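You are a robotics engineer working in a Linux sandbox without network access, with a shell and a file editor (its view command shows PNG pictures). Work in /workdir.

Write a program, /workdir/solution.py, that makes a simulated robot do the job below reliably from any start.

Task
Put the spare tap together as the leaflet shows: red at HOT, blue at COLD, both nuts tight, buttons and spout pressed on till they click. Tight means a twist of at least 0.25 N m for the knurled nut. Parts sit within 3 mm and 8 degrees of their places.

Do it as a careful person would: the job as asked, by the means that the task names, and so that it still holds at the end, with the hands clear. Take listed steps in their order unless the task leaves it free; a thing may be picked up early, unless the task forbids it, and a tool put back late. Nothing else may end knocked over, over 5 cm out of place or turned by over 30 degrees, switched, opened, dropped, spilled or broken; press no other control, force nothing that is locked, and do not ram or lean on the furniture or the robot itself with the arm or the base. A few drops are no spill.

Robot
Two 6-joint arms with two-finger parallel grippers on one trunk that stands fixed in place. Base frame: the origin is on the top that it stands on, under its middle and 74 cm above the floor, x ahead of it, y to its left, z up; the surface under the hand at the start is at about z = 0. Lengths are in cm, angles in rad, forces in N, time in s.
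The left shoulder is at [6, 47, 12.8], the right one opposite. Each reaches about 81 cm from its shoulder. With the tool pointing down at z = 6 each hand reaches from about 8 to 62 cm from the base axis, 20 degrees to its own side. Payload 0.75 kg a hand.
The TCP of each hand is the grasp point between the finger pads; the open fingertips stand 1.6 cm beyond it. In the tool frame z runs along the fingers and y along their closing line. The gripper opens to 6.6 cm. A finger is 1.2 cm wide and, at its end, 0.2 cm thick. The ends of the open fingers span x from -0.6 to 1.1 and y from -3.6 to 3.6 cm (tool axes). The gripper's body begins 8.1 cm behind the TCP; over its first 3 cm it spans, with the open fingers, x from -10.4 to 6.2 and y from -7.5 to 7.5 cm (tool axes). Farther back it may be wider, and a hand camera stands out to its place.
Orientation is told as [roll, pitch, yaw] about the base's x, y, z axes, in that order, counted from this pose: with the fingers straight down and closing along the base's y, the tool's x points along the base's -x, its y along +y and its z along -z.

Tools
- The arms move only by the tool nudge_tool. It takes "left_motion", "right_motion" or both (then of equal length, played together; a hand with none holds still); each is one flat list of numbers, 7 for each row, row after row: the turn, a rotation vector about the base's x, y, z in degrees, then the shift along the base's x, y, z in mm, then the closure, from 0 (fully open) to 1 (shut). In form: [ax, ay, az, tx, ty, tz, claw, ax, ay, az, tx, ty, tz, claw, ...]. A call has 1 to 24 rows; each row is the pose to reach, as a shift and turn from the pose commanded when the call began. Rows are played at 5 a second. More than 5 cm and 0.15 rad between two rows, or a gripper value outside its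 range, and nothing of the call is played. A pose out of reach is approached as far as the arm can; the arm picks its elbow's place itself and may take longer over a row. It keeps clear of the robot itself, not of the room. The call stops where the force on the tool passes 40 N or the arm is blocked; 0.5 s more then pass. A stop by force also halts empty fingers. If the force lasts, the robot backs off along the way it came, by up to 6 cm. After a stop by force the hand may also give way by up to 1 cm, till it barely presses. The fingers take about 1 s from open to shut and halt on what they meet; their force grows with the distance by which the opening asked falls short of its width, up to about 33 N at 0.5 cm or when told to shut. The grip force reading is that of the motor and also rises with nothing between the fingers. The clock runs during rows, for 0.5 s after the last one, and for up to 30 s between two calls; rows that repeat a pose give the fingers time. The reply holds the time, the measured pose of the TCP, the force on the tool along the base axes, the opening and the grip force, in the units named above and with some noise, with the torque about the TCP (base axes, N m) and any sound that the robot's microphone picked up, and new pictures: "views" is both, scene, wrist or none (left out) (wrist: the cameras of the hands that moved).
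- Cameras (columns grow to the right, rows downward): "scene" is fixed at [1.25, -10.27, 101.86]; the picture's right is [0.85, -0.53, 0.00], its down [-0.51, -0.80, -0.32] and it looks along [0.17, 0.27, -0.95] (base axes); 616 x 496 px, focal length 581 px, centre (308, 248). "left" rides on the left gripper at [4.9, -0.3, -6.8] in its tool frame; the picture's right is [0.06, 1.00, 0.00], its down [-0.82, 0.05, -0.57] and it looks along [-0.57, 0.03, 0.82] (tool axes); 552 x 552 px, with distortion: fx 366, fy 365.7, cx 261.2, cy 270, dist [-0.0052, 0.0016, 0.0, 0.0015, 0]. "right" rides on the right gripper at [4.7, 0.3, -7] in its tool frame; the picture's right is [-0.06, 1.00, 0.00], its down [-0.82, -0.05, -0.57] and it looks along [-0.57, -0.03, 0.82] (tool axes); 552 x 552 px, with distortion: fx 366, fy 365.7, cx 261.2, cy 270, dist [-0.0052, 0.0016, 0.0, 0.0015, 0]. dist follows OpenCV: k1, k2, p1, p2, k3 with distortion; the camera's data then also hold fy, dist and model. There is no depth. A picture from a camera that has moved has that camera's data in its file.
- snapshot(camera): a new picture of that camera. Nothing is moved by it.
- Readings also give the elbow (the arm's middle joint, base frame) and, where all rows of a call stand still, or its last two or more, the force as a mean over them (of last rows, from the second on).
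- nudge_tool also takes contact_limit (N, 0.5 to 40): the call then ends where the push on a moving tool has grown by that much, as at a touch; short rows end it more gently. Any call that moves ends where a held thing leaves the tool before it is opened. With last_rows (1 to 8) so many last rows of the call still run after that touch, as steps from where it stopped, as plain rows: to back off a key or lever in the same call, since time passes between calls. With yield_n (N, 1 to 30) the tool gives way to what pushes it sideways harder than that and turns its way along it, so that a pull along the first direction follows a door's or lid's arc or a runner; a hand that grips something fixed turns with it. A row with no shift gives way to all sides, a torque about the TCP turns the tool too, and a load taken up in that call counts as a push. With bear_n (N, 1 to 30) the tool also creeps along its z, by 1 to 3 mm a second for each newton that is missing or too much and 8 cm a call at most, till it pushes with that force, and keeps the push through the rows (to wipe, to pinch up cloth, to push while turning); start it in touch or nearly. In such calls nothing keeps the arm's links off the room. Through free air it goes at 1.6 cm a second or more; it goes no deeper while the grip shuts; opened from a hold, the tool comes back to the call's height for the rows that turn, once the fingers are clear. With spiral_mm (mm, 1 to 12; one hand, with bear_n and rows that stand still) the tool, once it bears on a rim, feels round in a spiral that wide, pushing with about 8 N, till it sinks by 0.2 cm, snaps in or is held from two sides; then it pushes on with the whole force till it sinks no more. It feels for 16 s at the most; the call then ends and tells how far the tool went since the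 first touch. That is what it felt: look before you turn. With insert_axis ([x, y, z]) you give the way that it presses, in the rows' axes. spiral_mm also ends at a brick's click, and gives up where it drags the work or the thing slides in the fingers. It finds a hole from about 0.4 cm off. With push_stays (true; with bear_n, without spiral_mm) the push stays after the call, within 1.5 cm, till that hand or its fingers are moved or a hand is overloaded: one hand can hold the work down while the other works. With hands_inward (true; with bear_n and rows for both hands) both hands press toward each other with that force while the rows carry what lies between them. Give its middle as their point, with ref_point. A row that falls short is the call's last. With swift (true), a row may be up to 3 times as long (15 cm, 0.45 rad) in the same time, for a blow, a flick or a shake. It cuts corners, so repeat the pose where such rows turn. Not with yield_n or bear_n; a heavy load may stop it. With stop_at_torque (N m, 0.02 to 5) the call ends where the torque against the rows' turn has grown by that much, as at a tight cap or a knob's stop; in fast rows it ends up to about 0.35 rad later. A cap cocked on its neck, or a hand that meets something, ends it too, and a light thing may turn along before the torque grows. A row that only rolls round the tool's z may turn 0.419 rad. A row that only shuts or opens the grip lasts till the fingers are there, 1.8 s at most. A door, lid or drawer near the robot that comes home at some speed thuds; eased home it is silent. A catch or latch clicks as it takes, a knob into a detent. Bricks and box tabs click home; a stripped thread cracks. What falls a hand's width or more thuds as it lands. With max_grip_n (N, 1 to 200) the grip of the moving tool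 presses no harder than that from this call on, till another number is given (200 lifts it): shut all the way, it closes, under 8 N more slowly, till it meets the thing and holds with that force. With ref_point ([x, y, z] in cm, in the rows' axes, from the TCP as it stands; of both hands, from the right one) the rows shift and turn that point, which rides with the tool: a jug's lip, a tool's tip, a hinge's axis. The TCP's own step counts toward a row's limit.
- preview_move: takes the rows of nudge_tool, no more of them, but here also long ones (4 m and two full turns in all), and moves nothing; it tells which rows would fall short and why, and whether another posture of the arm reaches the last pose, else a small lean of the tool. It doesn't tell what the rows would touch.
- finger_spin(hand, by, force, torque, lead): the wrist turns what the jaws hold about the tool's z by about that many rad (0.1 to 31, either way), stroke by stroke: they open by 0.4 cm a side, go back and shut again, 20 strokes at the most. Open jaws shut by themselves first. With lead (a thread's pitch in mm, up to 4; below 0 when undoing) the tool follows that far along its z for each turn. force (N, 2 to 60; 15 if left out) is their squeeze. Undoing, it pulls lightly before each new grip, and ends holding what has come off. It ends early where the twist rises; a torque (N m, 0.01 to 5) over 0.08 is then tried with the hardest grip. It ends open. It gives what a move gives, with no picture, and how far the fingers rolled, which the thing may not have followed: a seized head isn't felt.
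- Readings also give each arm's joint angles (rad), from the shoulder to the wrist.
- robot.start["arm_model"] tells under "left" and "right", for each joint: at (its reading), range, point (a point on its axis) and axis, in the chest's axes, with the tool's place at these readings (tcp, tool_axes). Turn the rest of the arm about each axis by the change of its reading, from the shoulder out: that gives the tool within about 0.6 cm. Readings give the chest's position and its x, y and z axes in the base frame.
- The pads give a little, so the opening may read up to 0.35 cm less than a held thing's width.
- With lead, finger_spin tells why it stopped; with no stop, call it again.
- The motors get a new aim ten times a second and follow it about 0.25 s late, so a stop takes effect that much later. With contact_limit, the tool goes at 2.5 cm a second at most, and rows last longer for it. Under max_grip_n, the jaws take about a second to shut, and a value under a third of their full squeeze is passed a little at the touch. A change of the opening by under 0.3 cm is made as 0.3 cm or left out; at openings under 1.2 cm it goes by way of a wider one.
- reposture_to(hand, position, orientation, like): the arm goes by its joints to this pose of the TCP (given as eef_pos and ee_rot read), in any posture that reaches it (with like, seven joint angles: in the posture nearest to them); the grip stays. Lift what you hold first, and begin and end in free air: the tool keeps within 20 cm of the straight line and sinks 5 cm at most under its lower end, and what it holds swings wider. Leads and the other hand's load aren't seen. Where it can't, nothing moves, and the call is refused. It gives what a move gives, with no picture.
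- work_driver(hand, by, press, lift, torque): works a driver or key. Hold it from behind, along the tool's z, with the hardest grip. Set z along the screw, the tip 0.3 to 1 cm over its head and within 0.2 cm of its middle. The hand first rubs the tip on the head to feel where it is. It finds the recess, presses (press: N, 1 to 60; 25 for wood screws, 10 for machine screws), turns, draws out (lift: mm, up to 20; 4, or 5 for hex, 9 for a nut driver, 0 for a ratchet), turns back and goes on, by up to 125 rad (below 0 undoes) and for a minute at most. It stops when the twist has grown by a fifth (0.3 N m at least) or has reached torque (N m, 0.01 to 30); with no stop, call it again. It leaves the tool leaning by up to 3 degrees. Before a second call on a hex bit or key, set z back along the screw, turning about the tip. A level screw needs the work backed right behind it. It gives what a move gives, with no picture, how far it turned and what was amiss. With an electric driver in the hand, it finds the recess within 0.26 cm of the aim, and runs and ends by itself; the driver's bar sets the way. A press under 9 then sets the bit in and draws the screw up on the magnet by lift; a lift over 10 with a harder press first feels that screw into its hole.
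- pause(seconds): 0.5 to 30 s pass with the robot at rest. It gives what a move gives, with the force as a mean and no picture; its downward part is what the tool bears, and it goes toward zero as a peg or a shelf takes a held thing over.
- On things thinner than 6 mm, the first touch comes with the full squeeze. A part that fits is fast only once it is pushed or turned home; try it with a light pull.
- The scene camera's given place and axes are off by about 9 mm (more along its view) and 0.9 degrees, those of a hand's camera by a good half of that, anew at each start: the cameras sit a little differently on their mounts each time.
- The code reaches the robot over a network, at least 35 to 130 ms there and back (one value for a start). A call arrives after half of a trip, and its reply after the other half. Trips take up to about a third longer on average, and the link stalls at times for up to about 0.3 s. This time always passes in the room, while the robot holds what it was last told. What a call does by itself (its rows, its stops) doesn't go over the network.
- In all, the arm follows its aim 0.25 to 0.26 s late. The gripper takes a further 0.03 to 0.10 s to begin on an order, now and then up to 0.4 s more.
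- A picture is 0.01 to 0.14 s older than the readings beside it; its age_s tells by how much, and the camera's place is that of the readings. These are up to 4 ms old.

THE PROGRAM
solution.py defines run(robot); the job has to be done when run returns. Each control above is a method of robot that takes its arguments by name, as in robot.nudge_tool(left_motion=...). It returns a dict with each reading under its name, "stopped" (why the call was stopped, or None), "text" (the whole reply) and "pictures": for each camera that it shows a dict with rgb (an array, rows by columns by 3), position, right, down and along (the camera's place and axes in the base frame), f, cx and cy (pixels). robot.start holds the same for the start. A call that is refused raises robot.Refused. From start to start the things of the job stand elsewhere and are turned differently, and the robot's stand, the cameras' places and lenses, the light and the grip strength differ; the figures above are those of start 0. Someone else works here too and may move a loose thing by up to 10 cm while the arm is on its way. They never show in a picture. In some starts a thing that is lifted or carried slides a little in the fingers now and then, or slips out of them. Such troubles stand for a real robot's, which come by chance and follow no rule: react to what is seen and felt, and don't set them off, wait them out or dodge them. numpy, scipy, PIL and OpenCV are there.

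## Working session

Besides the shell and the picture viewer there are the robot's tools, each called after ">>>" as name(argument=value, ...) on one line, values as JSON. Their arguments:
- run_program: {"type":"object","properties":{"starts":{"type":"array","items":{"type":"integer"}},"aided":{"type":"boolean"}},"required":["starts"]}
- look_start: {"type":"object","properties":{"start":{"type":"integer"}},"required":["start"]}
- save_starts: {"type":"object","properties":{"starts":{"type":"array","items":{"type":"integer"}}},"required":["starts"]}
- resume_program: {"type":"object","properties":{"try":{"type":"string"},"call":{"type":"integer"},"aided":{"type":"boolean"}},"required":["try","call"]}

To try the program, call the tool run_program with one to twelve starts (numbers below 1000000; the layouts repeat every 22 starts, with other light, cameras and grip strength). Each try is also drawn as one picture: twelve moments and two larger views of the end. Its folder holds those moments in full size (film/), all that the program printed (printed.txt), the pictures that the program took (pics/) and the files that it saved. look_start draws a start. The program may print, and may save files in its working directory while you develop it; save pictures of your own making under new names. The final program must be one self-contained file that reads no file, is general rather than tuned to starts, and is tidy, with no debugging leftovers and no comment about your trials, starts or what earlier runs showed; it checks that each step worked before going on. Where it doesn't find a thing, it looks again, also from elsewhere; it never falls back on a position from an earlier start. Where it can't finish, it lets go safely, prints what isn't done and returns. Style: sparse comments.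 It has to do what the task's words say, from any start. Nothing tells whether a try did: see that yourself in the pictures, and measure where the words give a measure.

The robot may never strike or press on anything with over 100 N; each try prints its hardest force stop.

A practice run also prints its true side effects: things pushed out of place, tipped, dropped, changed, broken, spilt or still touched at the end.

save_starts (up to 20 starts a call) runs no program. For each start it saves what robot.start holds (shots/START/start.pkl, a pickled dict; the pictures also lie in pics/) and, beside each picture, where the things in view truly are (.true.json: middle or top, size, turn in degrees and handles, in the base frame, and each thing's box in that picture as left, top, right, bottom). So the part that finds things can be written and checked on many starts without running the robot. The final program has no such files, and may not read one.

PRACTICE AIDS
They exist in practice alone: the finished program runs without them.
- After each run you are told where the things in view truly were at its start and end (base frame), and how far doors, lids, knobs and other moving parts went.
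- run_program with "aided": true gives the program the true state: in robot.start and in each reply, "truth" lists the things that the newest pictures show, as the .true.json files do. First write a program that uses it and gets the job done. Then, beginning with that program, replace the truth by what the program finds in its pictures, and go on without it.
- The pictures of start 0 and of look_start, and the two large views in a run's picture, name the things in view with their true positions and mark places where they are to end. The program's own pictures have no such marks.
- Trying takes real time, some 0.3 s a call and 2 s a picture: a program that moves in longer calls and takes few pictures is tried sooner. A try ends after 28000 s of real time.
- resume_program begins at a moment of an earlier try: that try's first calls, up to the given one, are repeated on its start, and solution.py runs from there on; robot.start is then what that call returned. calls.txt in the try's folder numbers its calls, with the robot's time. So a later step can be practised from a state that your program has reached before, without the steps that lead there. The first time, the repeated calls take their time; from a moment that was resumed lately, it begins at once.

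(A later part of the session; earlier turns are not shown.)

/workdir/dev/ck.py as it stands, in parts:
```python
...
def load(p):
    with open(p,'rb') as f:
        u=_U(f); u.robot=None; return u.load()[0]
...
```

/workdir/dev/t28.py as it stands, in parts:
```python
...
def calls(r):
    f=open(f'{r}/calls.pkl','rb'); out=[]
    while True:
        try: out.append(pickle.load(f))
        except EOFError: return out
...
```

```bash
cd /workdir; cat dev/src/i_job.py
```

```text
# ---------------------------------------------------------------- handling

class Handler(Mover):
    """Takes parts up and puts them down."""

    def __init__(self, robot):
        super().__init__(robot)
        self.shunned = []

    def loose(self, *kinds):
        return [t for t in self.world.things if t.kind in kinds and t.parent is None]

    @staticmethod
    def slip(held, scale=1.0):
        """How a part may sit differently between the fingers than it is thought to."""
        A = adjoint(inv(held) @ pose(PINCH))
        return A @ spread([0.08 * scale, 0.03 * scale ** 0.5, 0.08 * scale], [0.7 * scale ** 0.5, 2.0 * scale, 0.7 * scale ** 0.5]) @ A.T

    def lose(self, thing):
        self.world.doubts.append(thing.middle())
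        self.world.remove(thing)

    def still_there(self, thing, arm, O):
        """Look at a part that is about to be taken. Returns it, as it may have been found anew."""
        view = self.look(arm)
        for found in self.loose(thing.kind):
            unchecked = found is thing and found.kind is SPOUT and found.visible < 0.6 and found.bare < 0.2
            if (found.seen_in is view or unchecked) and norm(found.middle() - apply(O, thing.model.centre)) < 0.7:
                poses = thing.kind.variants(found.pose())
                moved = [np.abs(apply(V, thing.model.corners) - apply(O, thing.model.corners)).max() for V in poses]
                if min(moved) < 0.9:
                    if np.argmin(moved):
                        found.attach(None, poses[np.argmin(moved)], found.play())
                    return found
        if thing in self.world.things and thing.seen_in is not view:
            self.shunned.append((arm, O @ arm.grip.T))
            self.lose(thing)
        raise Trouble("the " + thing.kind.name + " is not where it was")

    def pick(self, thing, arm, grip):
        O, arm.grip = thing.pose(), grip
        arm.claw = 1 - max(grip.opening, 4.5) / FULL_GAP
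        above = [arm.eased(backed(O @ grip.T, d)) for d in (9, 7.5, 6, 4.5)]
        self.travel(arm, next((T for T in above if arm.slack(T) > 0), above[-1]))
        thing = self.still_there(thing, arm, O)
        arm.claw = 1 - grip.opening / FULL_GAP
        near = apply(inv(grip.T), thing.model.corners)
        top = near[norm(near[:, :2], axis=1) < 4, 2].min()
        arm.glide(arm.eased(backed(thing.pose() @ grip.T, np.clip(2.2 - top, 2.0, 4.5))))
        thing = self.still_there(thing, arm, O)
        T = thing.pose() @ grip.T
        if Planner(self, thing).strain(arm, T, grip) == np.inf:
            raise Trouble("there is no room to take the " + thing.kind.name)
        arm.settle(arm.eased(backed(T, np.clip(2.0 - top, 1.8, 4.3))), side=0.1, height=0.4, degrees=1.2, tries=5)
        arm.glide(backed(T, 0.35), 1.0)
        miss = arm.settle(T, side=0.06, height=0.08, degrees=1.0, tries=6)
        note("pick", thing.kind.name, arm.hand, untwist(inv(T) @ arm.pose()) * [10, 10, 10, 57, 57, 57], arm.force)  #D
        if miss > 0.3:
            self.shunned.append((arm, T))
            raise Trouble("the fingers did not get round the " + thing.kind.name)
        seen = inv(arm.pose()) @ thing.pose()
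        arm.set_gap(0, rows=7)
        note("gap", arm.gap, arm.reply[arm.hand + "_finger_force"])  #D
        if abs(arm.gap - grip.width + 0.1) > 0.4:
            self.shunned.append((arm, T))
            raise Trouble("the " + thing.kind.name + " was not gripped")
        held = inv(grip.T)
        held[[0, 2], 3] = seen[[0, 2], 3]
        thing.attach(arm, arm.pose() @ held, self.slip(held))
        arm.held, arm.held_well = thing, True
        self.lift(arm)
        if thing.kind is SPOUT:
            arm.held_well = self.look_holding(arm) and norm(apply(thing.local @ grip.T, PINCH) - PINCH) < 0.45

    def lift(self, arm):
        """Raise a part off the table, first drawing it out from under whatever hangs over it."""
        T, obstacles = arm.pose(), self.world.obstacles()
        cloud = apply(T, self.cloud(arm))
        wanted = min(clearance(cloud, obstacles), 0.5) - 0.15
        steps = [far * rot(EZ * rad(yaw))[:, 0] for far in (0, 1, 2, 3, 4.5) for yaw in range(0, 360 if far else 1, 30)]
        for step in steps:
            way = [*np.linspace(0, step, 4), *np.linspace(step, step + 4.5 * EZ, 7)]
            if arm.slack(shifted(T, step)) > -0.02 and all(clearance(cloud + d, obstacles) > wanted for d in way):
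                if step.any():
                    note("drawn out", step)  #D
                    arm.glide(shifted(T, 1.15 * step + 0.2 * EZ), 0.7)
                break
        arm.glide(arm.eased(shifted(arm.pose(), 2.5 * EZ)), 1.0)
        up = arm.eased(shifted(arm.pose(), 2 * EZ))
        arm.glide(up if arm.slack(up) > 0 else backed(arm.pose(), 2))

    def check_hold(self, arm):
        thing = arm.held
        if thing and arm.gap < 0.25:
            arm.held = None
            self.lose(thing)
            raise Trouble("the " + thing.kind.name + " slipped out")

    def refind_held(self, arm, view, before):
        """Try the places to which a part may have swung about the fingertips or slid down between them."""
        thing, others, down = arm.held, self.world.bodies(arm, [arm.held]), -arm.pose()[2, :3]

        def tried(local, scale, reaches):
            found = fit(view, thing.model, inv(arm.mount) @ local, self.slip(local, scale), others, reaches, lifted=True)
            move = arm.mount @ found.T @ inv(before)
            slide = apply(move, PINCH) - PINCH
            unlikely = (angle(move, np.eye(4)) / 170) ** 2 + min(0.5 * norm(slide - max(slide @ down, 0) * down), 0.25)
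            return found.quality * found.amount * (1 - unlikely), found

        plain, unmoved = max((tried(local, 0.7, (5, 3)) for local in (before, thing.local)), key=lambda f: f[0])
        slides = [drop * down + aside * EX for aside in (0, -0.6, 0.6) for drop in (0, 0.7, 1.4)] + [-0.6 * down]
        starts = [pose(PINCH + slide) @ turn(EY, swing) @ pose(-PINCH) @ before @ turn(EZ, yaw)
                  for swing in range(-90, 91, 15) for slide in (slides if abs(swing) < 35 else slides[:3])
                  for yaw in ((0, 90) if thing.kind in CARTRIDGES else (0,))]
        merit, found = max((tried(local, 5, (24, 12, 6, 4)) for local in starts), key=lambda f: f[0])
        note("refind", "best %.0f q %.2f plain %.0f q %.2f" % (merit, found.quality, plain, unmoved.quality))  #D
        found, doubt = (found, 2.0) if merit > 1.12 * plain + 5 else (unmoved, 0.5)
        thing.seen_in = None
        if found.quality > (0.4 if found is unmoved else 0.55) and found.amount > 8:
            thing.attach(arm, arm.camera() @ found.T, self.slip(arm.mount @ found.T, doubt))
            self.world.absorb(thing, arm, found)
            thing.seen_in, thing.quality = view, found.quality

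    def look_holding(self, arm):
        """Update where the held part sits between the fingers. False if it cannot be made out."""
        self.check_hold(arm)
        thing, before = arm.held, arm.held.local
        self.world.kalman.loosen(thing.slot, self.slip(before, 0.45))
        view = self.look(arm, False)
        self.check_hold(arm)
        if thing.seen_in is not view or thing.quality < 0.77:
            self.refind_held(arm, view, before)
        note("held", thing.seen_in is view, untwist(pose(-PINCH) @ thing.local @ arm.grip.T @ pose(PINCH)) * [10, 10, 10, 57, 57, 57], arm.gap, "q %.2f" % thing.quality)  #D
        return thing.seen_in is view

    def tool_for(self, arm, O):
        return O @ inv(arm.held.local)

    def check_room(self, arm, O, rise=1.5):
        planner = Planner(self, arm.held)
        if planner.strain(arm, self.tool_for(arm, O), planner.as_held(arm), rise, 0.1) == np.inf:
            raise Trouble("the " + arm.held.kind.name + " has moved in the fingers")

    def release(self, arm, parent, O, cov):
        thing, arm.held = arm.held, None
        arm.relax()
        thing.attach(parent, O, cov)
        arm.set_gap(arm.grip.opening)

    def withdraw(self, arm, by=4.5):
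        arm.glide(arm.eased(backed(arm.pose(), 1.5)), 1.0)
        for T in (arm.eased(backed(arm.pose(), d)) for d in (by, by - 1.5, by - 3)):
            if arm.slack(T) > 0:
                return arm.glide(T)

    def set_down(self, arm, O):
        thing = arm.held
        above = [arm.eased(shifted(self.tool_for(arm, O), h * EZ)) for h in (4, 3, 2, 1.5)]
        self.travel(arm, next((T for T in above if arm.slack(T) > 0), above[-1]))
        seen = self.look_holding(arm)
        self.check_room(arm, O)
        if seen:
            arm.glide(shifted(self.tool_for(arm, O), 0.6 * EZ))
            arm.settle(shifted(self.tool_for(arm, O), 0.4 * EZ), side=0.3, degrees=1.0, tries=3)
        O = shifted(O, (thing.pose() - O)[:3, 3] * [1, 1, 0])
        arm.lower(self.tool_for(arm, O), 3, 0.3, 0.25)
        self.check_hold(arm)
        self.release(arm, None, O, spread([0.2, 0.2, 0.02], [0.3, 0.3, 3], O) + thing.play() * (thing.kind is SPOUT))
        self.withdraw(arm)
        self.look(arm)

    def recover(self):
        """Get the hands into free air after something went wrong."""
        for arm in self.arms:
            with suppress(Trouble):
                self.check_hold(arm)
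            if arm not in self.parked:
                with suppress(Trouble):
                    if arm.held is None and arm.claw > 0.9 and arm.gap > 0.3:
                        arm.set_gap(arm.gap + 1.0)
                    T, cloud, obstacles = arm.pose(), self.cloud(arm), self.world.obstacles()
                    ways = [shifted(T, d * EZ) if arm.held else backed(T, d) for d in np.arange(0, 12, 1.5)]
                    ways = ways[:1] + [W for W in map(arm.eased, ways[1:]) if arm.slack(W) > min(arm.slack(T), 0) - 0.02]
                    best = np.argmax([round(3 * min(self.room(arm, arm.solve(W), cloud, obstacles), 2.3)) for W in ways])
                    if best:
                        arm.glide(ways[best], 1.0)

    def persist(self, attempts, action, *arguments):
        """Try something till it works. Raises the last trouble if it never does."""
        for left in reversed(range(attempts)):
            try:
                return action(*arguments)
            except Trouble as trouble:
                note("TROUBLE", trouble)  #D
                self.recover()
                if not left:
                    raise

    def stand_clear(self, arm):
        if arm.held:
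            self.set_down(arm, Planner(self, arm.held).carry(arm, None)[0])
        self.park(arm)


# --------------------------------------------------------------------- job

NUT_HOME, TIGHT = 5.0, 0.25
NUDGES = [(0, 0), (0, 0), (0.08, 0), (-0.08, 0), (0, 0.08), (0, -0.08)]


class Job(Handler):
    def __init__(self, robot):
        super().__init__(robot)
        self.placed = {}

    def home_of(self, kind, side):
        across = 90 if kind in CARTRIDGES else 0
        return self.deck.pose() @ standing(0, side * SEAT_SPACING, across, LEVEL[kind])

    def looming(self, goal):
        """Loose parts that stand higher than the deck close to a place on it."""
        def distance_to(thing):
            points = apply(thing.pose(), thing.model.skin) - goal[:3, 3] * [1, 1, 0]
            return norm(points[points[:, 2] > DECK_TOP + 2.5, :2], axis=1).min(initial=np.inf)
        return [t for t in self.loose(*LEVEL) if distance_to(t) < 7]

    def next_move(self, thing, goal):
        """The part to move next, this one or one that is in its way, and the plan for it."""
        beside = [t for t in self.loose(*LEVEL) if norm(t.middle() - thing.middle()) < t.model.radius + thing.model.radius + 3]
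        beside.sort(key=lambda t: norm(t.middle() - thing.middle()))
        for part in [t for t in self.looming(goal) if t is not thing] + [thing] + beside[1:]:
            plan = Planner(self, part, self.shunned).plan(goal if part is thing else self.home_of(part.kind, 0), part is not thing)
            if plan:
                return part, plan
        self.world.doubts.append(thing.middle())
        self.look_at(thing.middle(), yaw=self.random.uniform(-180, 180))
        raise Trouble("no grip was found for the " + thing.kind.name)

    def bring(self, kind, side):
        """Get a part into a hand that can put it in its place. Returns the arm and the part's pose at home."""
        for _ in range(7):
            goal = self.home_of(kind, side)
            arm = next((a for a in self.arms if a.held), None)
            if arm:
                end, last = Planner(self, arm.held).carry(arm, goal if arm.held.kind is kind and arm.held_well else None)
            else:
                if not self.search(lambda: self.loose(kind)):
                    raise Trouble("the " + kind.name + " was not found")
                thing = min(self.loose(kind), key=lambda t: norm(t.middle() - goal[:3, 3]))
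                thing, (arm, grip, end, last) = self.next_move(thing, goal)
                self.pick(thing, arm, grip)
                if not arm.held_well:
                    continue
            if last:
                return arm, inv(self.deck.pose()) @ end
            self.set_down(arm, end)
        raise Trouble("the " + kind.name + " could not be brought into reach")

    def insert(self, arm, home, side):
        thing = arm.held
        kind, rise = thing.kind, ENTRY[thing.kind] - LEVEL[thing.kind]

        def tool(height, nudge=(0, 0)):
            return self.tool_for(arm, self.deck.pose() @ home @ pose((*nudge, height)))

        def miss():
            return inv(self.deck.pose() @ home) @ thing.pose()

        def watch():
            arm.held_well = self.look_holding(arm)
            if not arm.held_well:
                raise Trouble("the " + kind.name + " cannot be made out between the fingers")
            self.check_room(arm, self.deck.pose() @ home, rise)

        aside = unit(tool(0)[:3, 0] * [1, 1, 0])
        options = [shifted(tool(rise + h), aside * d) for h, d in ((3, 4), (2, 3), (3, 0), (2, 0))]
        cloud, obstacles = self.cloud(arm), self.world.obstacles()
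        self.travel(arm, next((T for T in options if arm.slack(T) > 0 and self.room(arm, arm.solve(T), cloud, obstacles) > 1.5),
                              tool(rise + 1.2)))
        watch()
        arm.glide(tool(rise + 1.2))
        above, clicks = rise, arm.clicks
        for nudge in NUDGES:
            arm.glide(tool(above + 0.5, nudge), 1.0)
            watch()
            arm.settle(tool(above + 0.3, nudge), thing.local[:3, 3], side=0.035, height=0.15, degrees=0.6, tries=9)
            note("entry", kind.name, untwist(miss()) * [10, 10, 10, 57, 57, 57])  #D
            arm.lower(tool(0, nudge), 7 if kind is NUT else 10, 2.0)
            note("lowered", kind.name, untwist(miss()) * [10, 10, 10, 57, 57, 57], arm.force)  #D
            seen = self.look_holding(arm)
            beside, height = norm(miss()[:2, 3]), miss()[2, 3]
            if kind in SEATED and arm.clicks > clicks:
                height = 0.0
                break
            if seen and -0.45 < height < SEATED.get(kind, 0.27) and beside < 0.4 and tilt(miss()) < 7:
                break
            above = np.clip(height + 0.2, 0.5, rise) if seen and beside < 0.4 and tilt(miss()) < 7 else rise
            arm.glide(shifted(arm.pose(), max(above + 0.3 - height, 0.3) * EZ), 1.0)
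        else:
            arm.held_well = False
            raise Trouble("the " + kind.name + " does not go on")
        thing.clicked = arm.clicks > clicks
        self.placed[kind, side] = thing
        self.release(arm, self.deck, self.deck.pose() @ home @ pose(height * EZ * (kind in SEATED)), spread([0.05, 0.05, 0.05], 1.0))
        self.withdraw(arm, 7)
        self.look(arm)
        note("placed", kind.name, thing.seen_in is self.last_view, untwist(inv(home) @ thing.local) * [10, 10, 10, 57, 57, 57])  #D

    def stance(self, thing, point, tip, leans, gap, cost):
        """The best arm and tool pose that bring a tip of the tool to a point from above."""
        planner, grip, options = Planner(self, thing), Grip((0, 0, 0), gap, 0, 0, 0, 0), []
        for arm, lean in itertools.product(self.arms, leans):
            axis = unit(np.cross(point - arm.chain.shoulder, EZ))
            for yaw in range(0, 360, 10):
                T = pose(point) @ turn(axis, lean) @ turn(EZ, yaw) @ pose(R=DOWN) @ pose(-np.array(tip))
                options.append((cost(arm, T) + 0.6 * lean + (arm in self.parked), arm, T))
        least, best = np.inf, None
        for price, arm, T in sorted(options, key=lambda o: o[0]):
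            if price < least and price + planner.strain(arm, T, grip) < least:
                least, best = price + planner.strain(arm, T, grip), (arm, T)
        if best is None:
            raise Trouble("the " + thing.kind.name + " is out of reach")
        return best

    def wring(self, arm):
        """Turn on in small steps till the twist is well over what makes a nut tight. Returns the twist borne."""
        twists = [0.0]
        while len(twists) < (20 if max(twists) > 0.14 else 6) and arm.aim[5] < arm.chain.high[5] - 0.04:
            arm.play([arm.aim + 0.025 * SPIN] * 2)
            twists.append(arm.twist)
            if min(twists[-2:]) > 1.6 * TIGHT:
                break
        note("twists", twists, arm.gap)  #D
        return max(map(min, zip(twists, twists[1:])), default=0.0)

    def stroke(self, arm):
        """Turn the gripped nut as far as the wrist goes. Returns the most twist that it bore, if it met a stop."""
        arm.relax(sinking=True)
        while arm.q[5] < arm.chain.high[5] - 0.3:
            stopped = arm.spin(min(arm.chain.high[5] - 0.15 - arm.q[5], 2.8), 0.17)
            note("turned", "%.2f" % arm.q[5], arm.twist, (inv(self.deck.pose()) @ arm.pose())[:3, 3], arm.force, arm.gap)  #D
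            borne = self.wring(arm) if stopped else 0.0
            if borne > 0.17:
                return borne
        return 0.0

    def tighten(self, nut, side):
        point, tip = apply(self.deck.pose(), (0, side * SEAT_SPACING, 5.95)), np.array([0.05, 0, PINCH[2]])
        arm, T = self.stance(nut, point, tip, (0, 1.5, 3, 4.5, 6, 8), 5.4,
                             lambda a, T: 3 * abs(a.solve(T)[5] + 2.75) + 30 * max(0.5 - a.bend(a.solve(T)), 0))
        T = inv(self.deck.pose()) @ T
        arm.claw = 1 - 5.4 / FULL_GAP
        self.travel(arm, backed(self.deck.pose() @ T, 5.5))
        self.look(arm, False)
        arm.glide(backed(self.deck.pose() @ T, 0.4))
        firm = 0
        for count in range(9):
            goal = shifted(self.deck.pose() @ T, -0.1 * min(count, 3) * EZ)
            arm.settle(goal, tip, side=0.06, height=0.1, degrees=1.5, tries=9)
            arm.set_gap(0, rows=7)
            note("nut grip", arm.gap, (inv(self.deck.pose()) @ arm.pose())[:3, 3])  #D
            if abs(arm.gap - 3.9) > 0.3:
                raise Trouble("the nut was not gripped")
            twist = self.stroke(arm)
            if twist:
                arm.play([arm.aim - 0.02 * SPIN])
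            arm.set_gap(5.4)
            firm += (twist > 1.15 * TIGHT) + (twist > 1.4 * TIGHT)
            if firm > 1:
                break
            arm.follow([arm.solve(goal)])
        else:
            raise Trouble("the nut does not get tight")
        nut.attach(self.deck, self.deck.pose() @ standing(0, side * SEAT_SPACING, 0, NUT_HOME), spread(0.03, 0.3))
        self.withdraw(arm, 7)

    def press(self, thing):
        """Push a part home with the closed fingertips."""
        top, tip = thing.model.pieces[thing.kind is SPOUT][5][:, 2].max(), np.array([0.35, 0, 1.6])
        arm, T = self.stance(thing, apply(thing.pose(), top * EZ), tip, (0, 6, 12, 20, 30, 40), 0, lambda a, T: 0)
        T, clicks = inv(self.deck.pose()) @ T, arm.clicks
        arm.claw = 0.4
        self.travel(arm, shifted(self.deck.pose() @ T, 2.5 * EZ))
        self.look(arm, False)
        arm.set_gap(0, rows=6)
        arm.glide(shifted(self.deck.pose() @ T, 0.7 * EZ))
        arm.settle(shifted(self.deck.pose() @ T, 0.5 * EZ), tip, side=0.1, height=0.2, degrees=2, tries=3)
        left = arm.lower(self.deck.pose() @ T, 30, 5.0, 0.3)
        note("pressed", thing.kind.name, "left %.2f" % left, arm.force, arm.clicks - clicks)  #D
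        thing.clicked = arm.clicks > clicks
        arm.relax()
        arm.glide(shifted(arm.pose(), 2.5 * EZ), 1.0)
        if not thing.clicked:
            raise Trouble("the " + thing.kind.name + " did not click")

    def fit_part(self, kind, side):
        if (kind, side) not in self.placed:
            self.insert(*self.bring(kind, side), side)
        thing = self.placed[kind, side]
        if kind is NUT:
            self.tighten(thing, side)
        elif kind in (*BUTTONS, SPOUT) and not thing.clicked:
            self.press(thing)
        thing.fixed = True

    def survey(self):
        self.find_deck()
        self.search(lambda: all(len(self.world.find(kind)) >= kind.count for kind in ON_TABLE))


HOT, COLD, MIDDLE = 1, -1, 0
STEPS = [(RED_CARTRIDGE, HOT), (BLUE_CARTRIDGE, COLD), (NUT, HOT), (NUT, COLD), (COVER, HOT), (COVER, COLD),
         (HANDLE, HOT), (HANDLE, COLD), (RED_BUTTON, HOT), (BLUE_BUTTON, COLD), (FLANGE, MIDDLE), (SPOUT, MIDDLE)]


def run(robot):
    robot = Recorder(robot)  #D
    job, todo = Job(robot), list(STEPS)
    resumed, first = restore(robot)  #D
    if resumed: job, todo = resumed, todo[first:]; job.survey = lambda: job.__dict__.pop("survey"); job.__dict__.setdefault("hot_on_left", 1)  #D
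    try:
        job.persist(3, job.survey)
        while todo:
            checkpoint(job, 12 - len(todo))  #D
            if 12 - len(todo) >= int(open("/workdir/dev/N").read()): break  #D
            kind, end = todo[0]
            job.persist(8, job.fit_part, kind, end if job.hot_on_left >= 0 else -end)
            todo.pop(0)
    except Trouble as trouble:
        note("GAVE UP", trouble)  #D
        where = {HOT: " at HOT", COLD: " at COLD", MIDDLE: ""}
        print(f"Stopped because {trouble}. Not done:", ", ".join(kind.name + where[end] for kind, end in todo))
    for arm in sorted(job.arms, key=lambda a: a in job.parked):
        try:
            job.persist(3, job.stand_clear, arm)
        except Trouble as trouble:
            print(f"The {arm.hand} hand is not clear: {trouble}.")
    note("cpu", _time.process_time())  #D
```

```bash
cd /workdir; cat dev/jl.py dev/cl.py dev/hooks.py; cat dev/lg.sh dev/raw.sh
```

```text
import pickle,sys,numpy as np,glob,os
sys.path.insert(0,'/workdir/dev')
src=''.join(open(f'/workdir/dev/src/{f}').read() for f in ('a_geom.py','d_kin.py')); exec(src)
np.set_printoptions(precision=1,suppress=True,linewidth=220)
def calls(r):
    f=open(f'/workdir/runs/{r}/calls.pkl','rb'); out=[]
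    while True:
        try: out.append(pickle.load(f))
        except EOFError: return out
def series(r):
    C=calls(r); st=C[0][2]; ch={h:Chain(st,h) for h in('left','right')}; cmd={}; out=[]
    told=lambda o,h: pose(o[h+'_eef_pos'],Rotation.from_euler('xyz',o[h+'_ee_rot']).as_matrix()@DOWN)
    q={h:ch[h].joints(told(st,h)) for h in ch}
    for i,(name,kw,o) in enumerate(C[1:],1):
        h=kw.get('hand') or ('left' if 'left_motion' in kw else 'right' if 'right_motion' in kw else None)
        if h is None: continue
        before=cmd.get(h)
        if name=='reposture_to': cmd[h]=pose(kw['position'],Rotation.from_euler('xyz',kw['orientation']).as_matrix()@DOWN)
        elif name=='nudge_tool' and h in cmd:
            r_=np.array(kw[h+'_motion'][-7:]); cmd[h]=pose(cmd[h][:3,3]+r_[3:6]/10,rot(rad(r_[:3]))@cmd[h][:3,:3])
        if o['stopped'] or 'out of reach' in o['text']: cmd.pop(h,None)
        qn=ch[h].joints(told(o,h))
        if h in cmd and before is not None:
            out.append(dict(i=i,h=h,q=qn,dq=qn-q[h],aim=ch[h].joints(cmd[h]),daim=ch[h].joints(cmd[h])-ch[h].joints(before),F=np.array(o[h+'_force']),rows=len(kw.get(h+'_motion',[]))//7,ch=ch[h],t=o['t'],gap=o[h+'_finger_gap']))
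        q[h]=qn
    return out
if __name__=='__main__':
    for s in series(sys.argv[1]):
        if int(sys.argv[2])<=s['i']<=int(sys.argv[3]): print(s['i'],s['h'][0],s['rows'],'daim',s['daim']*1e3,'dq',s['dq']*1e3,'lag',(s['q']-s['aim'])*1e3,'F',s['F'])
import pickle,sys,numpy as np
np.set_printoptions(precision=2,suppress=True,linewidth=200)
f=open(f'/workdir/runs/{sys.argv[1]}/calls.pkl','rb'); C=[]
while True:
    try: C.append(pickle.load(f))
    except EOFError: break
for i,(name,kw,o) in enumerate(C):
    if int(sys.argv[2])<=i<=int(sys.argv[3]): 
        h=kw.get('hand') or ('left' if 'left_motion' in kw else 'right'); m=np.array(kw.get(h+'_motion',[0]*7))
        print(i,name[:4],h[0],len(m)//7,m[-7:],'->',o[h+'_eef_pos'],np.array(o[h+'_joint angles'])[[0,1,3,4,5,6]],o[h+'_force'],o[h+'_finger_gap'],o['stopped'] or '')

import time as _time, pickle as _pickle, os as _os
np.set_printoptions(linewidth=250, suppress=True, precision=2)
_LOG = open("log.txt", "w"); _ST = open("states.pkl", "wb"); _N = [0, 0]
def note(*a, level=1):
    print("" if level == 1 else "~", "%d" % _N[0], *a, file=_LOG, flush=True)
def show(world, view, arm):
    im = np.ascontiguousarray((255 * (np.clip(view.rgb[..., ::-1], 0, 255) / 255.) ** .7).astype("uint8"))
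    bodies = world.bodies(arm)
    for k, (m, T) in enumerate(bodies):
        if view.inside(view.project(apply(T, m.corners)), -20).any():
            o = Outline(view, m, T, bodies[:k] + bodies[k + 1:], 1)
            for p in o.uv: im[int(round(p[1])), int(round(p[0]))] = (0, 255, 0) if world.things[k].seen_in is view else (255, 0, 255)
    _pickle.dump(dict(call=_N[0], hand=arm.hand, gap=arm.gap, mount=arm.mount, balance=arm.balance, camera=arm.camera(), truth=arm.reply.get("truth"), things=[(t.kind.name, T, t.seen_in is view, type(t.parent).__name__) for t, (m, T) in zip(world.things, bodies)]), _ST); _ST.flush()
    im = im[::-1, ::-1].copy(); cv2.putText(im, "%d %s" % (_N[0], arm.hand[0]), (4, 18), 0, .6, (0, 255, 255), 2)
    _os.makedirs("an", exist_ok=True); cv2.imwrite("an/%04d.jpg" % _N[0], im, [1, 88])
class Recorder:
    def __init__(self, robot):
        self.r, self.start, self.Refused = robot, robot.start, robot.Refused
        self.f = open("calls.pkl", "wb"); self.dump("start", {}, robot.start)
    def dump(self, name, kw, o):
        o = dict(o); o["pictures"] = {k: {a: b for a, b in p.items() if a != "rgb"} for k, p in o.get("pictures", {}).items()}
        _pickle.dump((name, kw, o), self.f); self.f.flush()
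    def __getattr__(self, name):
        def call(**kw):
            _N[0] += 1
            try: o = getattr(self.r, name)(**kw)
            except self.Refused as e: note("REFUSED", name, e); raise
            self.dump(name, kw, o)
            extra = [l for l in o["text"].split("\n") if not l.startswith(("t:", "left_", "right_", "chest ", "stops so far", "left joints allow", "right joints allow"))]
            if extra and name != "snapshot": note("TEXT", name, extra)
            return o
        return call
class _P(_pickle.Pickler):
    def persistent_id(self, o):
        if isinstance(o, Recorder): return ("robot",)
        if isinstance(o, Kind): return ("kind", o.name)
        if isinstance(o, Model): return ("model", next(k.name for k in _kinds() if k.model is o))
        if isinstance(o, View) and o is not self.keep: return ("none",)
class _U(_pickle.Unpickler):
    def persistent_load(self, p):
        if p[0] == "robot": return self.robot
        if p[0] == "none": return None
        k = next(k for k in _kinds() if k.name == p[1]); return k if p[0] == "kind" else k.model
    def find_class(self, m, n):
        return globals()[n] if n in globals() and not m.startswith(("numpy", "builtins", "scipy", "copyreg")) else super().find_class(m, n)
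def _kinds(): return [v for v in globals().values() if isinstance(v, Kind)]
def checkpoint(job, tag):
    import sys, types
    name = Kind.__module__
    if name not in sys.modules or not hasattr(sys.modules[name], "Kind"):
        sys.modules.setdefault(name, types.ModuleType(name)).__dict__.update({k: v for k, v in globals().items() if isinstance(v, type)})
    replies = [a.reply for a in job.arms]; view = job.last_view
    for a in job.arms: a.reply = {k: v for k, v in a.reply.items() if k != "pictures"}
    import copy
    job.last_view = copy.copy(view); job.last_view.rgb = job.last_view.maps = job.last_view.looks = job.last_view.yellow = job.last_view.red = job.last_view.light = None
    _os.makedirs("ck", exist_ok=True)
    with open("ck/%d.pkl" % _N[0], "wb") as f:
        p = _P(f); p.keep = job.last_view; p.dump((job, tag, _N[0]))
    job.last_view = view
    for a, r in zip(job.arms, replies): a.reply = r
    note("CHECKPOINT", tag)
def restore(robot):
    if robot.start["t"] < 1: return None, None
    with open(open("/workdir/dev/CK").read().strip(), "rb") as f:
        u = _U(f); u.robot = robot; job, tag, _N[0] = u.load()
    return job, tag
def truth(reply, *names):
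    return [(t["name"], t["centre"], t["yaw"], t["tilt"]) for t in reply.get("truth", []) if any(n in t["name"] for n in names)]
#!/bin/bash
# usage: lg.sh RUNPREFIX [from] [to]
for d in /workdir/runs/$1*; do echo "== $d"; grep -v '^~' $d/log.txt | awk -v a=${2:-0} -v b=${3:-99999} '$1>=a && $1<=b' | grep -E "${PAT:-TROUBLE|GAVE|twists|pressed|remove|TEXT|refind|REFUSED}" | sed -e 's/np.float64//g' -e 's/the commanded pose is now the measured one//' -e 's/(the readings are from after the stop)//' -e 's/  */ /g' | cut -c1-${W:-200}; tail -4 $d/printed.txt; done
#!/bin/bash
# raw.sh RUN from to [keep-pattern]
awk -v a=$2 -v b=$3 '($1=="~"?$2:$1)>=a && ($1=="~"?$2:$1)<=b' /workdir/runs/$1/log.txt | grep -E "${4:-^ |lower |saw}" | grep -vE "^ [0-9]+ +no fit leaf" | sed 's/  */ /g' | cut -c1-${W:-170}
```

```bash
cd /workdir; grep -l "blocked" runs/02[0-2]_*/log.txt | head -30; for r in runs/022_start75 runs/022_start88; do echo $r; grep -n "blocked" $r/log.txt | head -20 | cut -c1-260; done
```

```text
runs/020_start53/log.txt
runs/021_start83/log.txt
runs/022_start75/log.txt
runs/022_start88/log.txt
runs/022_start75
1093: 666 TEXT nudge_tool ['stopped in row 5 (right hand): the arm was blocked; the commanded pose is now the measured one']
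1096: 669 TEXT nudge_tool ['stopped in row 6 (right hand): the arm was blocked; the commanded pose is now the measured one']
1190: 742 TEXT nudge_tool ['stopped in row 6 (right hand): the arm was blocked; the commanded pose is now the measured one']
1193: 745 TEXT nudge_tool ['stopped in row 8 (right hand): the arm was blocked; the commanded pose is now the measured one']
1254: 791 TEXT nudge_tool ['stopped in row 1 (right hand): the arm was blocked; the commanded pose is now the measured one']
runs/022_start88
1106: 666 TEXT nudge_tool ['stopped in row 5 (left hand): the arm was blocked; the commanded pose is now the measured one']
1109: 669 TEXT nudge_tool ['stopped in row 5 (left hand): the arm was blocked; the commanded pose is now the measured one']
1112: 672 TEXT nudge_tool ['stopped in row 5 (left hand): the arm was blocked; the commanded pose is now the measured one']
1115: 675 TEXT nudge_tool ['stopped in row 5 (left hand): the arm was blocked; the commanded pose is now the measured one']
1117: 676 TEXT nudge_tool ['stopped in row 11 (left hand): the arm was blocked; the commanded pose is now the measured one']
1119: 677 TEXT nudge_tool ['stopped in row 6 (left hand): the arm was blocked; the commanded pose is now the measured one']
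1121: 678 TEXT nudge_tool ['stopped in row 12 (left hand): the arm was blocked; the commanded pose is now the measured one']
```

```bash
cd /workdir; python dev/cl.py 022_start88 660 686; echo; python dev/cl.py 022_start75 660 676;  python dev/cl.py 022_start75 738 748
```

```text
660 nudg l 2 [ 0.99  0.07 -0.03 -0.27  2.71 -2.08  0.16] -> [8.64, -22.96, 7.66] [ 1.48  0.99  0.61  0.23  0.93 -0.36] [1.0, -3.9, 1.9] 5.5 
661 nudg l 2 [-0.54 -0.24 -0.26  0.1  -1.35  3.88  0.16] -> [8.63, -22.95, 7.82] [ 1.48  0.99  0.6   0.23  0.93 -0.37] [-0.4, 9.2, -1.0] 5.5 
662 nudg l 7 [0. 0. 0. 0. 0. 0. 1.] -> [8.63, -22.97, 7.82] [ 1.48  0.99  0.6   0.23  0.93 -0.37] [-1.0, 7.7, -0.2] 4.07 
663 nudg l 7 [-2.04  0.1  -0.03 -0.51 -3.57 39.03  1.  ] -> [8.54, -23.27, 10.62] [ 1.48  1.01  0.48  0.22  1.02 -0.35] [0.0, -2.1, -2.8] 4.07 
664 nudg l 5 [-3.82 -0.34 -0.   -0.33  3.76 50.92  1.  ] -> [8.48, -23.19, 10.85] [ 1.48  1.    0.47  0.22  1.03 -0.34] [0.9, -5.8, -8.2] 4.07 
665 nudg l 1 [0. 0. 0. 0. 0. 0. 1.] -> [8.47, -23.18, 10.91] [ 1.48  1.    0.47  0.22  1.03 -0.34] [0.0, -5.4, -8.4] 4.07 
666 nudg l 20 [ 33.51  36.82  92.2  217.88 284.16  43.06   1.  ] -> [11.79, -20.97, 7.91] [ 1.44  1.    0.54  0.2   1.1  -0.19] [-1.2, 12.8, -2.7] 4.07 stopped in row 5 (left hand): the arm was blocked; the commanded pose is now the measured one
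667 nudg l 13 [ -8.4   -1.01  -0.03  -0.24  -1.75 102.68   1.  ] -> [11.56, -21.77, 13.93] [ 1.44  0.99  0.38  0.2   1.17 -0.19] [0.4, -1.0, -6.5] 4.07 
668 repo l 1 [0 0 0 0 0 0 0] -> [11.61, -22.01, 14.49] [ 1.44  0.99  0.38  0.2   1.16 -0.19] [1.0, -4.7, -8.3] 4.07 
669 nudg l 19 [ 32.28  32.91  83.7  187.13 269.37  11.14   1.  ] -> [15.29, -19.31, 9.42] [ 1.38  1.    0.47  0.17  1.23 -0.02] [0.4, -3.3, -4.1] 4.07 stopped in row 5 (left hand): the arm was blocked; the commanded pose is now the measured one
670 nudg l 10 [-7.53 -0.99 -0.05 -1.12 -1.47 77.02  1.  ] -> [15.41, -19.73, 10.7] [ 1.38  0.99  0.44  0.19  1.23 -0.01] [5.2, -26.9, -5.4] 4.07 
671 repo l 1 [0 0 0 0 0 0 0] -> [15.51, -19.91, 11.07] [ 1.38  0.99  0.44  0.19  1.22 -0.01] [4.3, -16.1, -5.1] 4.07 
672 nudg l 18 [ 27.01  24.23  72.97 148.16 252.51  47.05   1.  ] -> [18.47, -16.58, 7.99] [1.33 0.99 0.51 0.17 1.32 0.16] [-2.0, 10.8, -6.0] 4.07 stopped in row 5 (left hand): the arm was blocked; the commanded pose is now the measured one
673 nudg l 12 [-7.73 -1.84 -0.05  0.1  -1.81 94.81  1.  ] -> [18.48, -17.35, 14.5] [1.33 0.98 0.34 0.17 1.4  0.17] [1.7, -9.9, -4.5] 4.07 
674 repo l 1 [0 0 0 0 0 0 0] -> [18.51, -17.45, 15.64] [1.33 0.97 0.32 0.17 1.4  0.17] [1.2, -5.4, -5.8] 4.07 
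675 nudg l 15 [ 24.45  19.47  62.2  118.35 224.82  13.25   1.  ] -> [21.82, -13.88, 9.28] [1.27 0.98 0.47 0.14 1.45 0.33] [-3.5, 8.1, -4.3] 4.07 stopped in row 5 (left hand): the arm was blocked; the commanded pose is now the measured one
676 nudg l 11 [-8.4  -2.06 -0.11 -1.78 -0.22 84.95  1.  ] -> [21.71, -14.45, 9.59] [1.27 0.99 0.44 0.15 1.44 0.33] [-2.7, 11.1, -6.9] 4.07 stopped in row 11 (left hand): the arm was blocked; the commanded pose is now the measured one
677 nudg l 19 [ 11.43   7.    51.54  85.47 196.42 128.47   1.  ] -> [21.16, -12.27, 8.18] [1.27 0.99 0.46 0.14 1.54 0.34] [1.5, -3.6, -3.5] 4.07 stopped in row 6 (left hand): the arm was blocked; the commanded pose is now the measured one
678 nudg l 12 [-8.21 -1.94 -0.04 -1.7  -0.88 82.59  1.  ] -> [21.07, -12.46, 8.4] [1.27 0.99 0.47 0.15 1.53 0.34] [-3.3, 10.3, -6.8] 4.07 stopped in row 12 (left hand): the arm was blocked; the commanded pose is now the measured one
679 nudg l 19 [  6.67   2.3   51.74  91.91 176.49 140.32   1.  ] -> [20.56, -10.46, 7.55] [1.27 0.96 0.53 0.15 1.58 0.34] [-2.9, 10.4, -5.5] 4.07 stopped in row 6 (left hand): the force on the tool passed its limit at 40 N (the readings are from after the stop); the commanded pose is now the measured one
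680 nudg l 14 [ -8.57  -2.07  -0.29  -1.93  -0.46 100.91   1.  ] -> [20.46, -11.05, 14.8] [1.28 0.92 0.38 0.16 1.67 0.35] [3.9, -11.4, -3.7] 4.07 
681 repo l 1 [0 0 0 0 0 0 0] -> [20.44, -11.14, 16.39] [1.28 0.91 0.35 0.16 1.68 0.35] [0.6, -5.1, -4.4] 4.07 
682 nudg l 12 [ 12.16   6.79  52.31  98.8  161.46  20.13   1.  ] -> [24.31, -7.81, 11.16] [1.2  0.89 0.55 0.14 1.66 0.44] [-3.6, 8.3, -6.6] 4.07 stopped in row 5 (left hand): the force on the tool passed its limit at 40 N (the readings are from after the stop); the commanded pose is now the measured one
683 repo l 1 [0 0 0 0 0 0 0] -> [24.23, -7.95, 11.82] [1.2  0.89 0.53 0.14 1.66 0.44] [0.2, -1.5, -6.9] 4.07 
684 nudg l 11 [  5.46   1.54  42.63  59.16 132.2   59.09   1.  ] -> [25.44, -4.28, 12.27] [1.16 0.79 0.7  0.13 1.68 0.61] [-3.4, 9.7, -7.0] 4.07 stopped in row 6 (left hand): the force on the tool passed its limit at 40 N (the readings are from after the stop); the commanded pose is now the measured one
685 repo l 1 [0 0 0 0 0 0 0] -> [25.45, -4.39, 13.07] [1.16 0.77 0.71 0.13 1.67 0.61] [1.3, -2.3, -7.3] 4.07 
686 nudg l 19 [ -47.43  -19.46 -100.68  -90.91  -33.64   -5.83    1.  ] -> [16.58, -7.66, 12.85] [ 1.16  0.56  1.23  0.69  1.19 -1.52] [4.5, -9.6, -4.7] 4.07 

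660 nudg r 2 [ 0.54 -0.82  0.45  2.71  1.75  4.93  0.16] -> [49.76, -10.49, 3.79] [0.68 0.99 0.59 0.05 1.62 1.61] [4.2, 4.0, -1.4] 5.56 
661 nudg r 2 [ 0.19  0.15  0.01 -0.54  0.67  0.05  0.16] -> [49.86, -10.36, 3.92] [0.68 0.99 0.59 0.06 1.62 1.61] [8.1, 6.7, -0.3] 5.56 
662 nudg r 2 [-0.83  1.03  0.   -3.49 -2.8  -6.86  0.16] -> [49.49, -10.54, 3.47] [0.68 0.98 0.62 0.06 1.61 1.61] [2.1, 1.8, -1.6] 5.56 
663 nudg r 2 [ 0.93 -1.5  -0.05  5.18  3.19  4.64  0.16] -> [49.88, -10.3, 3.89] [0.68 0.98 0.61 0.06 1.6  1.61] [-1.1, -1.5, -2.4] 5.56 
664 nudg r 7 [-0.  0. -0.  0.  0.  0.  1.] -> [49.97, -10.24, 3.98] [0.68 0.98 0.6  0.06 1.6  1.61] [-1.4, 0.3, 0.0] 4.08 
665 nudg r 7 [-0.45  0.53  0.29 -0.63 -0.59 17.83  1.  ] -> [50.11, -10.22, 7.14] [0.68 0.99 0.49 0.05 1.7  1.6 ] [-10.0, -7.8, -7.4] 4.08 
666 nudg r 5 [ 2.69 -3.36  0.02 -1.74 -1.41 52.09  1.  ] -> [49.55, -10.55, 5.89] [0.68 0.98 0.54 0.05 1.69 1.6 ] [4.3, 3.1, -2.8] 4.08 stopped in row 5 (right hand): the arm was blocked; the commanded pose is now the measured one
667 nudg r 11 [ 4.39 -5.46  0.1   2.08  1.62 79.1   1.  ] -> [49.88, -10.26, 11.22] [0.68 0.94 0.45 0.05 1.75 1.61] [-0.1, -0.4, -7.8] 4.08 
668 repo r 1 [0 0 0 0 0 0 0] -> [50.08, -10.18, 12.07] [0.68 0.92 0.46 0.05 1.74 1.61] [11.8, 8.7, -2.9] 4.08 
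669 nudg r 22 [  -2.46   -6.59  103.18 -340.08  127.06  -50.01    1.  ] -> [47.02, -10.07, 11.51] [0.72 0.9  0.52 0.05 1.8  1.62] [4.4, 3.4, -2.1] 4.08 stopped in row 6 (right hand): the arm was blocked; the commanded pose is now the measured one
670 repo r 1 [0 0 0 0 0 0 0] -> [47.14, -9.99, 11.91] [0.71 0.89 0.53 0.05 1.79 1.62] [0.4, 0.7, -8.0] 4.08 
671 nudg r 23 [   1.77   -3.49  101.88 -311.14  124.    -75.1     1.  ] -> [16.29, 2.05, 7.83] [1.35 0.56 1.25 0.04 1.33 0.46] [-0.2, 0.9, -3.5] 4.08 
672 nudg r 1 [0. 0. 0. 0. 0. 0. 1.] -> [16.29, 2.04, 7.8] [1.35 0.56 1.25 0.04 1.33 0.46] [0.2, 0.4, -3.1] 4.08 
673 nudg r 5 [  0.93   0.66  -1.28   4.41   2.09 -32.08   1.  ] -> [16.54, 2.34, 5.03] [1.34 0.59 1.3  0.05 1.23 0.45] [0.6, 1.9, 5.9] 4.12 
674 nudg r 2 [-0.45  0.1   0.48 -4.27  0.68 -5.7   1.  ] -> [16.54, 2.34, 5.03] [1.34 0.59 1.3  0.05 1.23 0.45] [1.3, -0.7, 16.3] 4.08 
675 nudg r 2 [-0.47  0.1   0.17 -1.65 -0.17 -5.01  1.  ] -> [16.53, 2.34, 5.02] [1.34 0.59 1.3  0.05 1.23 0.46] [1.0, -3.5, 15.7] 4.08 
676 nudg r 2 [-0.53  0.18  0.34 -1.41 -0.5  -5.32  1.  ] -> [16.53, 2.34, 5.02] [1.34 0.59 1.3  0.05 1.23 0.46] [1.6, -5.4, 19.0] 4.08 
738 nudg r 1 [-0.  0. -0.  0.  0.  0.  1.] -> [18.03, -6.14, 10.17] [ 0.96  0.47  1.55  0.73  1.52 -2.2 ] [-0.1, 0.7, -8.5] 4.08 
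739 nudg r 24 [ -68.7    48.29 -118.27  134.33  116.32   33.62    1.  ] -> [31.28, 5.7, 14.48] [0.93 0.66 1.01 0.65 1.27 0.48] [-6.7, -7.2, -5.8] 4.08 
740 nudg r 15 [ -5.81  57.78 -82.95  93.83  56.75  19.04   1.  ] -> [40.74, 11.54, 15.71] [0.9  0.83 0.71 0.59 1.   2.3 ] [-8.0, -9.7, -6.4] 4.08 
741 nudg r 1 [ 0. -0.  0.  0.  0.  0.  1.] -> [40.78, 11.56, 15.72] [0.9  0.84 0.7  0.59 1.   2.3 ] [-7.8, -8.1, -6.2] 4.08 
742 nudg r 6 [  6.08  -1.58  -0.33  -4.53 -45.05   7.15   1.  ] -> [40.35, 9.56, 10.49] [0.88 0.78 0.99 0.72 0.85 2.1 ] [-7.0, -8.2, -3.8] 4.08 stopped in row 6 (right hand): the arm was blocked; the commanded pose is now the measured one
743 nudg r 14 [  4.92  -3.1   -0.2   -0.92   0.99 105.94   1.  ] -> [40.84, 10.34, 15.14] [0.88 0.78 0.84 0.66 0.95 2.22] [5.4, 5.6, -9.0] 4.08 
744 repo r 1 [0 0 0 0 0 0 0] -> [40.9, 10.39, 15.45] [0.88 0.78 0.83 0.66 0.95 2.22] [1.4, 1.1, -8.3] 4.08 
745 nudg r 24 [  33.33 -110.93  120.01 -185.47 -103.65  -33.69    1.  ] -> [36.92, 8.93, 10.33] [0.9  0.77 0.97 0.67 1.   1.59] [-6.4, -7.7, -4.7] 4.08 stopped in row 8 (right hand): the arm was blocked; the commanded pose is now the measured one
746 nudg r 13 [  4.85  -2.79  -0.12  -1.34   1.3  101.95   1.  ] -> [37.68, 9.69, 17.0] [0.9  0.76 0.79 0.62 1.11 1.71] [1.1, 0.8, -8.6] 4.08 
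747 repo r 1 [0 0 0 0 0 0 0] -> [37.72, 9.76, 17.4] [0.9  0.76 0.78 0.62 1.12 1.71] [3.6, 3.7, -6.5] 4.08 
748 nudg r 24 [  46.22  -97.22  122.98 -181.29 -118.62  -74.51    1.  ] -> [19.72, -2.14, 12.55] [ 0.99  0.36  1.59  0.76  1.23 -1.38] [3.6, 6.3, -5.6] 4.08 
```

```bash
cd /workdir; grep "blocked" runs/020_start53/log.txt runs/021_start83/log.txt | cut -c1-200; python - <<'E'
import pickle,numpy as np
np.set_printoptions(precision=1,suppress=True,linewidth=200)
f=open('/workdir/runs/022_start88/calls.pkl','rb');C=[]
while True:
    try:C.append(pickle.load(f))
    except EOFError:break
for i in (665,666,669):
    print(i,np.array(C[i][1]['left_motion']).reshape(-1,7)); print(C[i][2]['text'])
E
```

```text
runs/020_start53/log.txt: 724 TEXT nudge_tool ['stopped in row 6 (right hand): the arm was blocked; the commanded pose is now the measured one']
runs/020_start53/log.txt: 727 TEXT nudge_tool ['stopped in row 6 (right hand): the arm was blocked; the commanded pose is now the measured one']
runs/021_start83/log.txt: 853 TEXT nudge_tool ['stopped in row 7 (left hand): the arm was blocked; the commanded pose is now the measured one']
runs/021_start83/log.txt: 855 TEXT nudge_tool ['stopped in row 6 (left hand): the arm was blocked; the commanded pose is now the measured one']
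665 [[0. 0. 0. 0. 0. 0. 1.]]
t: 1021.1
left_eef_pos: [8.47, -23.18, 10.91]
left_ee_rot: [-0.009, -0.665, -1.774]
left_force: [0.0, -5.4, -8.4]
left_mean force: [0.61, -5.3, -8.48]
left_moment: [-0.18, -0.04, 0.04]
left_finger_gap: 4.07
left_finger_force: 32.7
left_joint angles: [1.484, 1.005, 0.0, 0.473, 0.216, 1.033, -0.344]
left_elbow: [8.51, 18.61, 23.89]
right_eef_pos: [22.46, -50.0, 26.24]
right_ee_rot: [-0.002, -0.005, -0.002]
right_force: [-0.4, 0.4, 0.9]
right_mean force: [0.06, -0.21, 0.05]
right_moment: [-0.01, -0.04, 0.02]
right_finger_gap: 5.4
right_finger_force: 0.1
right_joint angles: [-0.178, -0.628, 0.0, 2.011, -0.002, 1.756, -0.176]
right_elbow: [-6.62, -44.72, 40.61]
left joints allow a turn about the tool's z of: [2.618, -3.316]
chest position: [0.01, -0.0, 12.8]
chest axes: [[1.0, 0.0, 0.0], [0.0, 1.0, 0.0], [0.0, 0.0, 1.0]]
666 [[  0.   -0.    0.2   2.6   0.1   0.    1. ]
 [  3.1   3.    5.2  23.3  12.8   4.1   1. ]
 [  6.1   5.8  10.4  43.4  26.7   8.3   1. ]
 [  9.    8.7  15.8  62.8  41.8  12.5   1. ]
 [ 11.7  11.4  21.4  81.3  57.9  16.9   1. ]
 [ 14.4  14.1  27.1  99.   75.   21.4   1. ]
 [ 17.   16.7  33.  115.8  93.1  26.    1. ]
 [ 19.4  19.3  39.  131.6 112.1  30.8   1. ]
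 [ 21.7  21.7  45.2 146.3 132.   35.6   1. ]
 [ 23.9  24.1  51.5 160.  152.5  40.6   1. ]
 [ 26.   26.4  57.9 172.4 173.8  45.7   1. ]
 [ 27.9  28.7  64.5 183.7 195.7  50.9   1. ]
 [ 29.7  30.8  71.2 193.7 218.1  56.2   1. ]
 [ 31.3  32.8  78.  202.4 240.9  61.7   1. ]
 [ 32.8  34.7  85.  209.9 264.   67.2   1. ]
 [ 34.1  36.5  92.  216.  287.4  72.9   1. ]
 [ 33.6  36.6  91.9 216.8 286.1  73.    1. ]
 [ 33.6  36.7  92.1 217.6 284.8  58.1   1. ]
 [ 33.5  36.8  92.2 217.9 284.2  43.1   1. ]
 [ 33.5  36.8  92.2 217.9 284.2  43.1   1. ]]
t: 1022.7
left_eef_pos: [11.79, -20.97, 7.91]
left_ee_rot: [-0.121, -0.533, -1.548]
left_force: [-1.2, 12.8, -2.7]
left_moment: [0.29, -0.06, -0.03]
left_finger_gap: 4.07
left_finger_force: 33.3
left_joint angles: [1.435, 0.998, 0.0, 0.539, 0.201, 1.096, -0.194]
left_elbow: [9.9, 18.81, 24.0]
right_eef_pos: [22.46, -49.99, 26.24]
right_ee_rot: [-0.002, -0.005, -0.002]
right_force: [0.1, 0.4, 0.1]
right_moment: [-0.04, 0.01, -0.01]
right_finger_gap: 5.4
right_finger_force: 0.1
right_joint angles: [-0.178, -0.628, 0.0, 2.011, -0.002, 1.756, -0.176]
right_elbow: [-6.62, -44.72, 40.61]
left joints allow a turn about the tool's z of: [2.793, -3.142]
chest position: [0.01, -0.0, 12.8]
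chest axes: [[1.0, 0.0, 0.0], [0.0, 1.0, 0.0], [0.0, 0.0, 1.0]]
stops so far: 1
stopped in row 5 (left hand): the arm was blocked; the commanded pose is now the measured one
669 [[  0.1   0.    0.3   2.7   0.3  -1.    1. ]
 [  3.1   2.9   5.3  22.2  13.9   1.3   1. ]
 [  6.    5.6  10.5  40.9  28.7   3.7   1. ]
 [  8.8   8.3  15.9  58.8  44.6   6.2   1. ]
 [ 11.6  11.   21.4  75.8  61.5   8.8   1. ]
 [ 14.2  13.5  27.1  91.8  79.5  11.6   1. ]
 [ 16.7  16.   32.9 106.9  98.3  14.4   1. ]
 [ 19.1  18.4  38.8 120.9 118.   17.3   1. ]
 [ 21.4  20.8  44.8 133.7 138.5  20.4   1. ]
 [ 23.6  23.   51.  145.4 159.6  23.6   1. ]
 [ 25.7  25.1  57.3 155.9 181.3  26.9   1. ]
 [ 27.6  27.2  63.7 165.2 203.6  30.2   1. ]
 [ 29.5  29.1  70.2 173.2 226.3  33.7   1. ]
 [ 31.2  30.9  76.8 179.9 249.3  37.3   1. ]
 [ 32.9  32.6  83.5 185.3 272.6  40.9   1. ]
 [ 32.4  32.7  83.4 186.  271.3  41.1   1. ]
 [ 32.3  32.8  83.6 186.8 270.   26.2   1. ]
 [ 32.3  32.9  83.7 187.1 269.4  11.1   1. ]
 [ 32.3  32.9  83.7 187.1 269.4  11.1   1. ]]
t: 1028.3
left_eef_pos: [15.29, -19.31, 9.42]
left_ee_rot: [-0.183, -0.445, -1.339]
left_force: [0.4, -3.3, -4.1]
left_moment: [0.15, 0.03, -0.06]
left_finger_gap: 4.07
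left_finger_force: 33.5
left_joint angles: [1.382, 0.998, 0.0, 0.468, 0.175, 1.229, -0.021]
left_elbow: [11.3, 19.11, 24.0]
right_eef_pos: [22.45, -50.0, 26.24]
right_ee_rot: [-0.002, -0.005, -0.002]
right_force: [-0.3, 0.6, 0.3]
right_moment: [-0.03, 0.0, 0.02]
right_finger_gap: 5.4
right_finger_force: 0.2
right_joint angles: [-0.178, -0.628, 0.0, 2.011, -0.002, 1.756, -0.176]
right_elbow: [-6.62, -44.72, 40.61]
left joints allow a turn about the tool's z of: [2.967, -2.967]
chest position: [0.01, -0.0, 12.8]
chest axes: [[1.0, 0.0, 0.0], [0.0, 1.0, 0.0], [0.0, 0.0, 1.0]]
stops so far: 2
stopped in row 5 (left hand): the arm was blocked; the commanded pose is now the measured one
```

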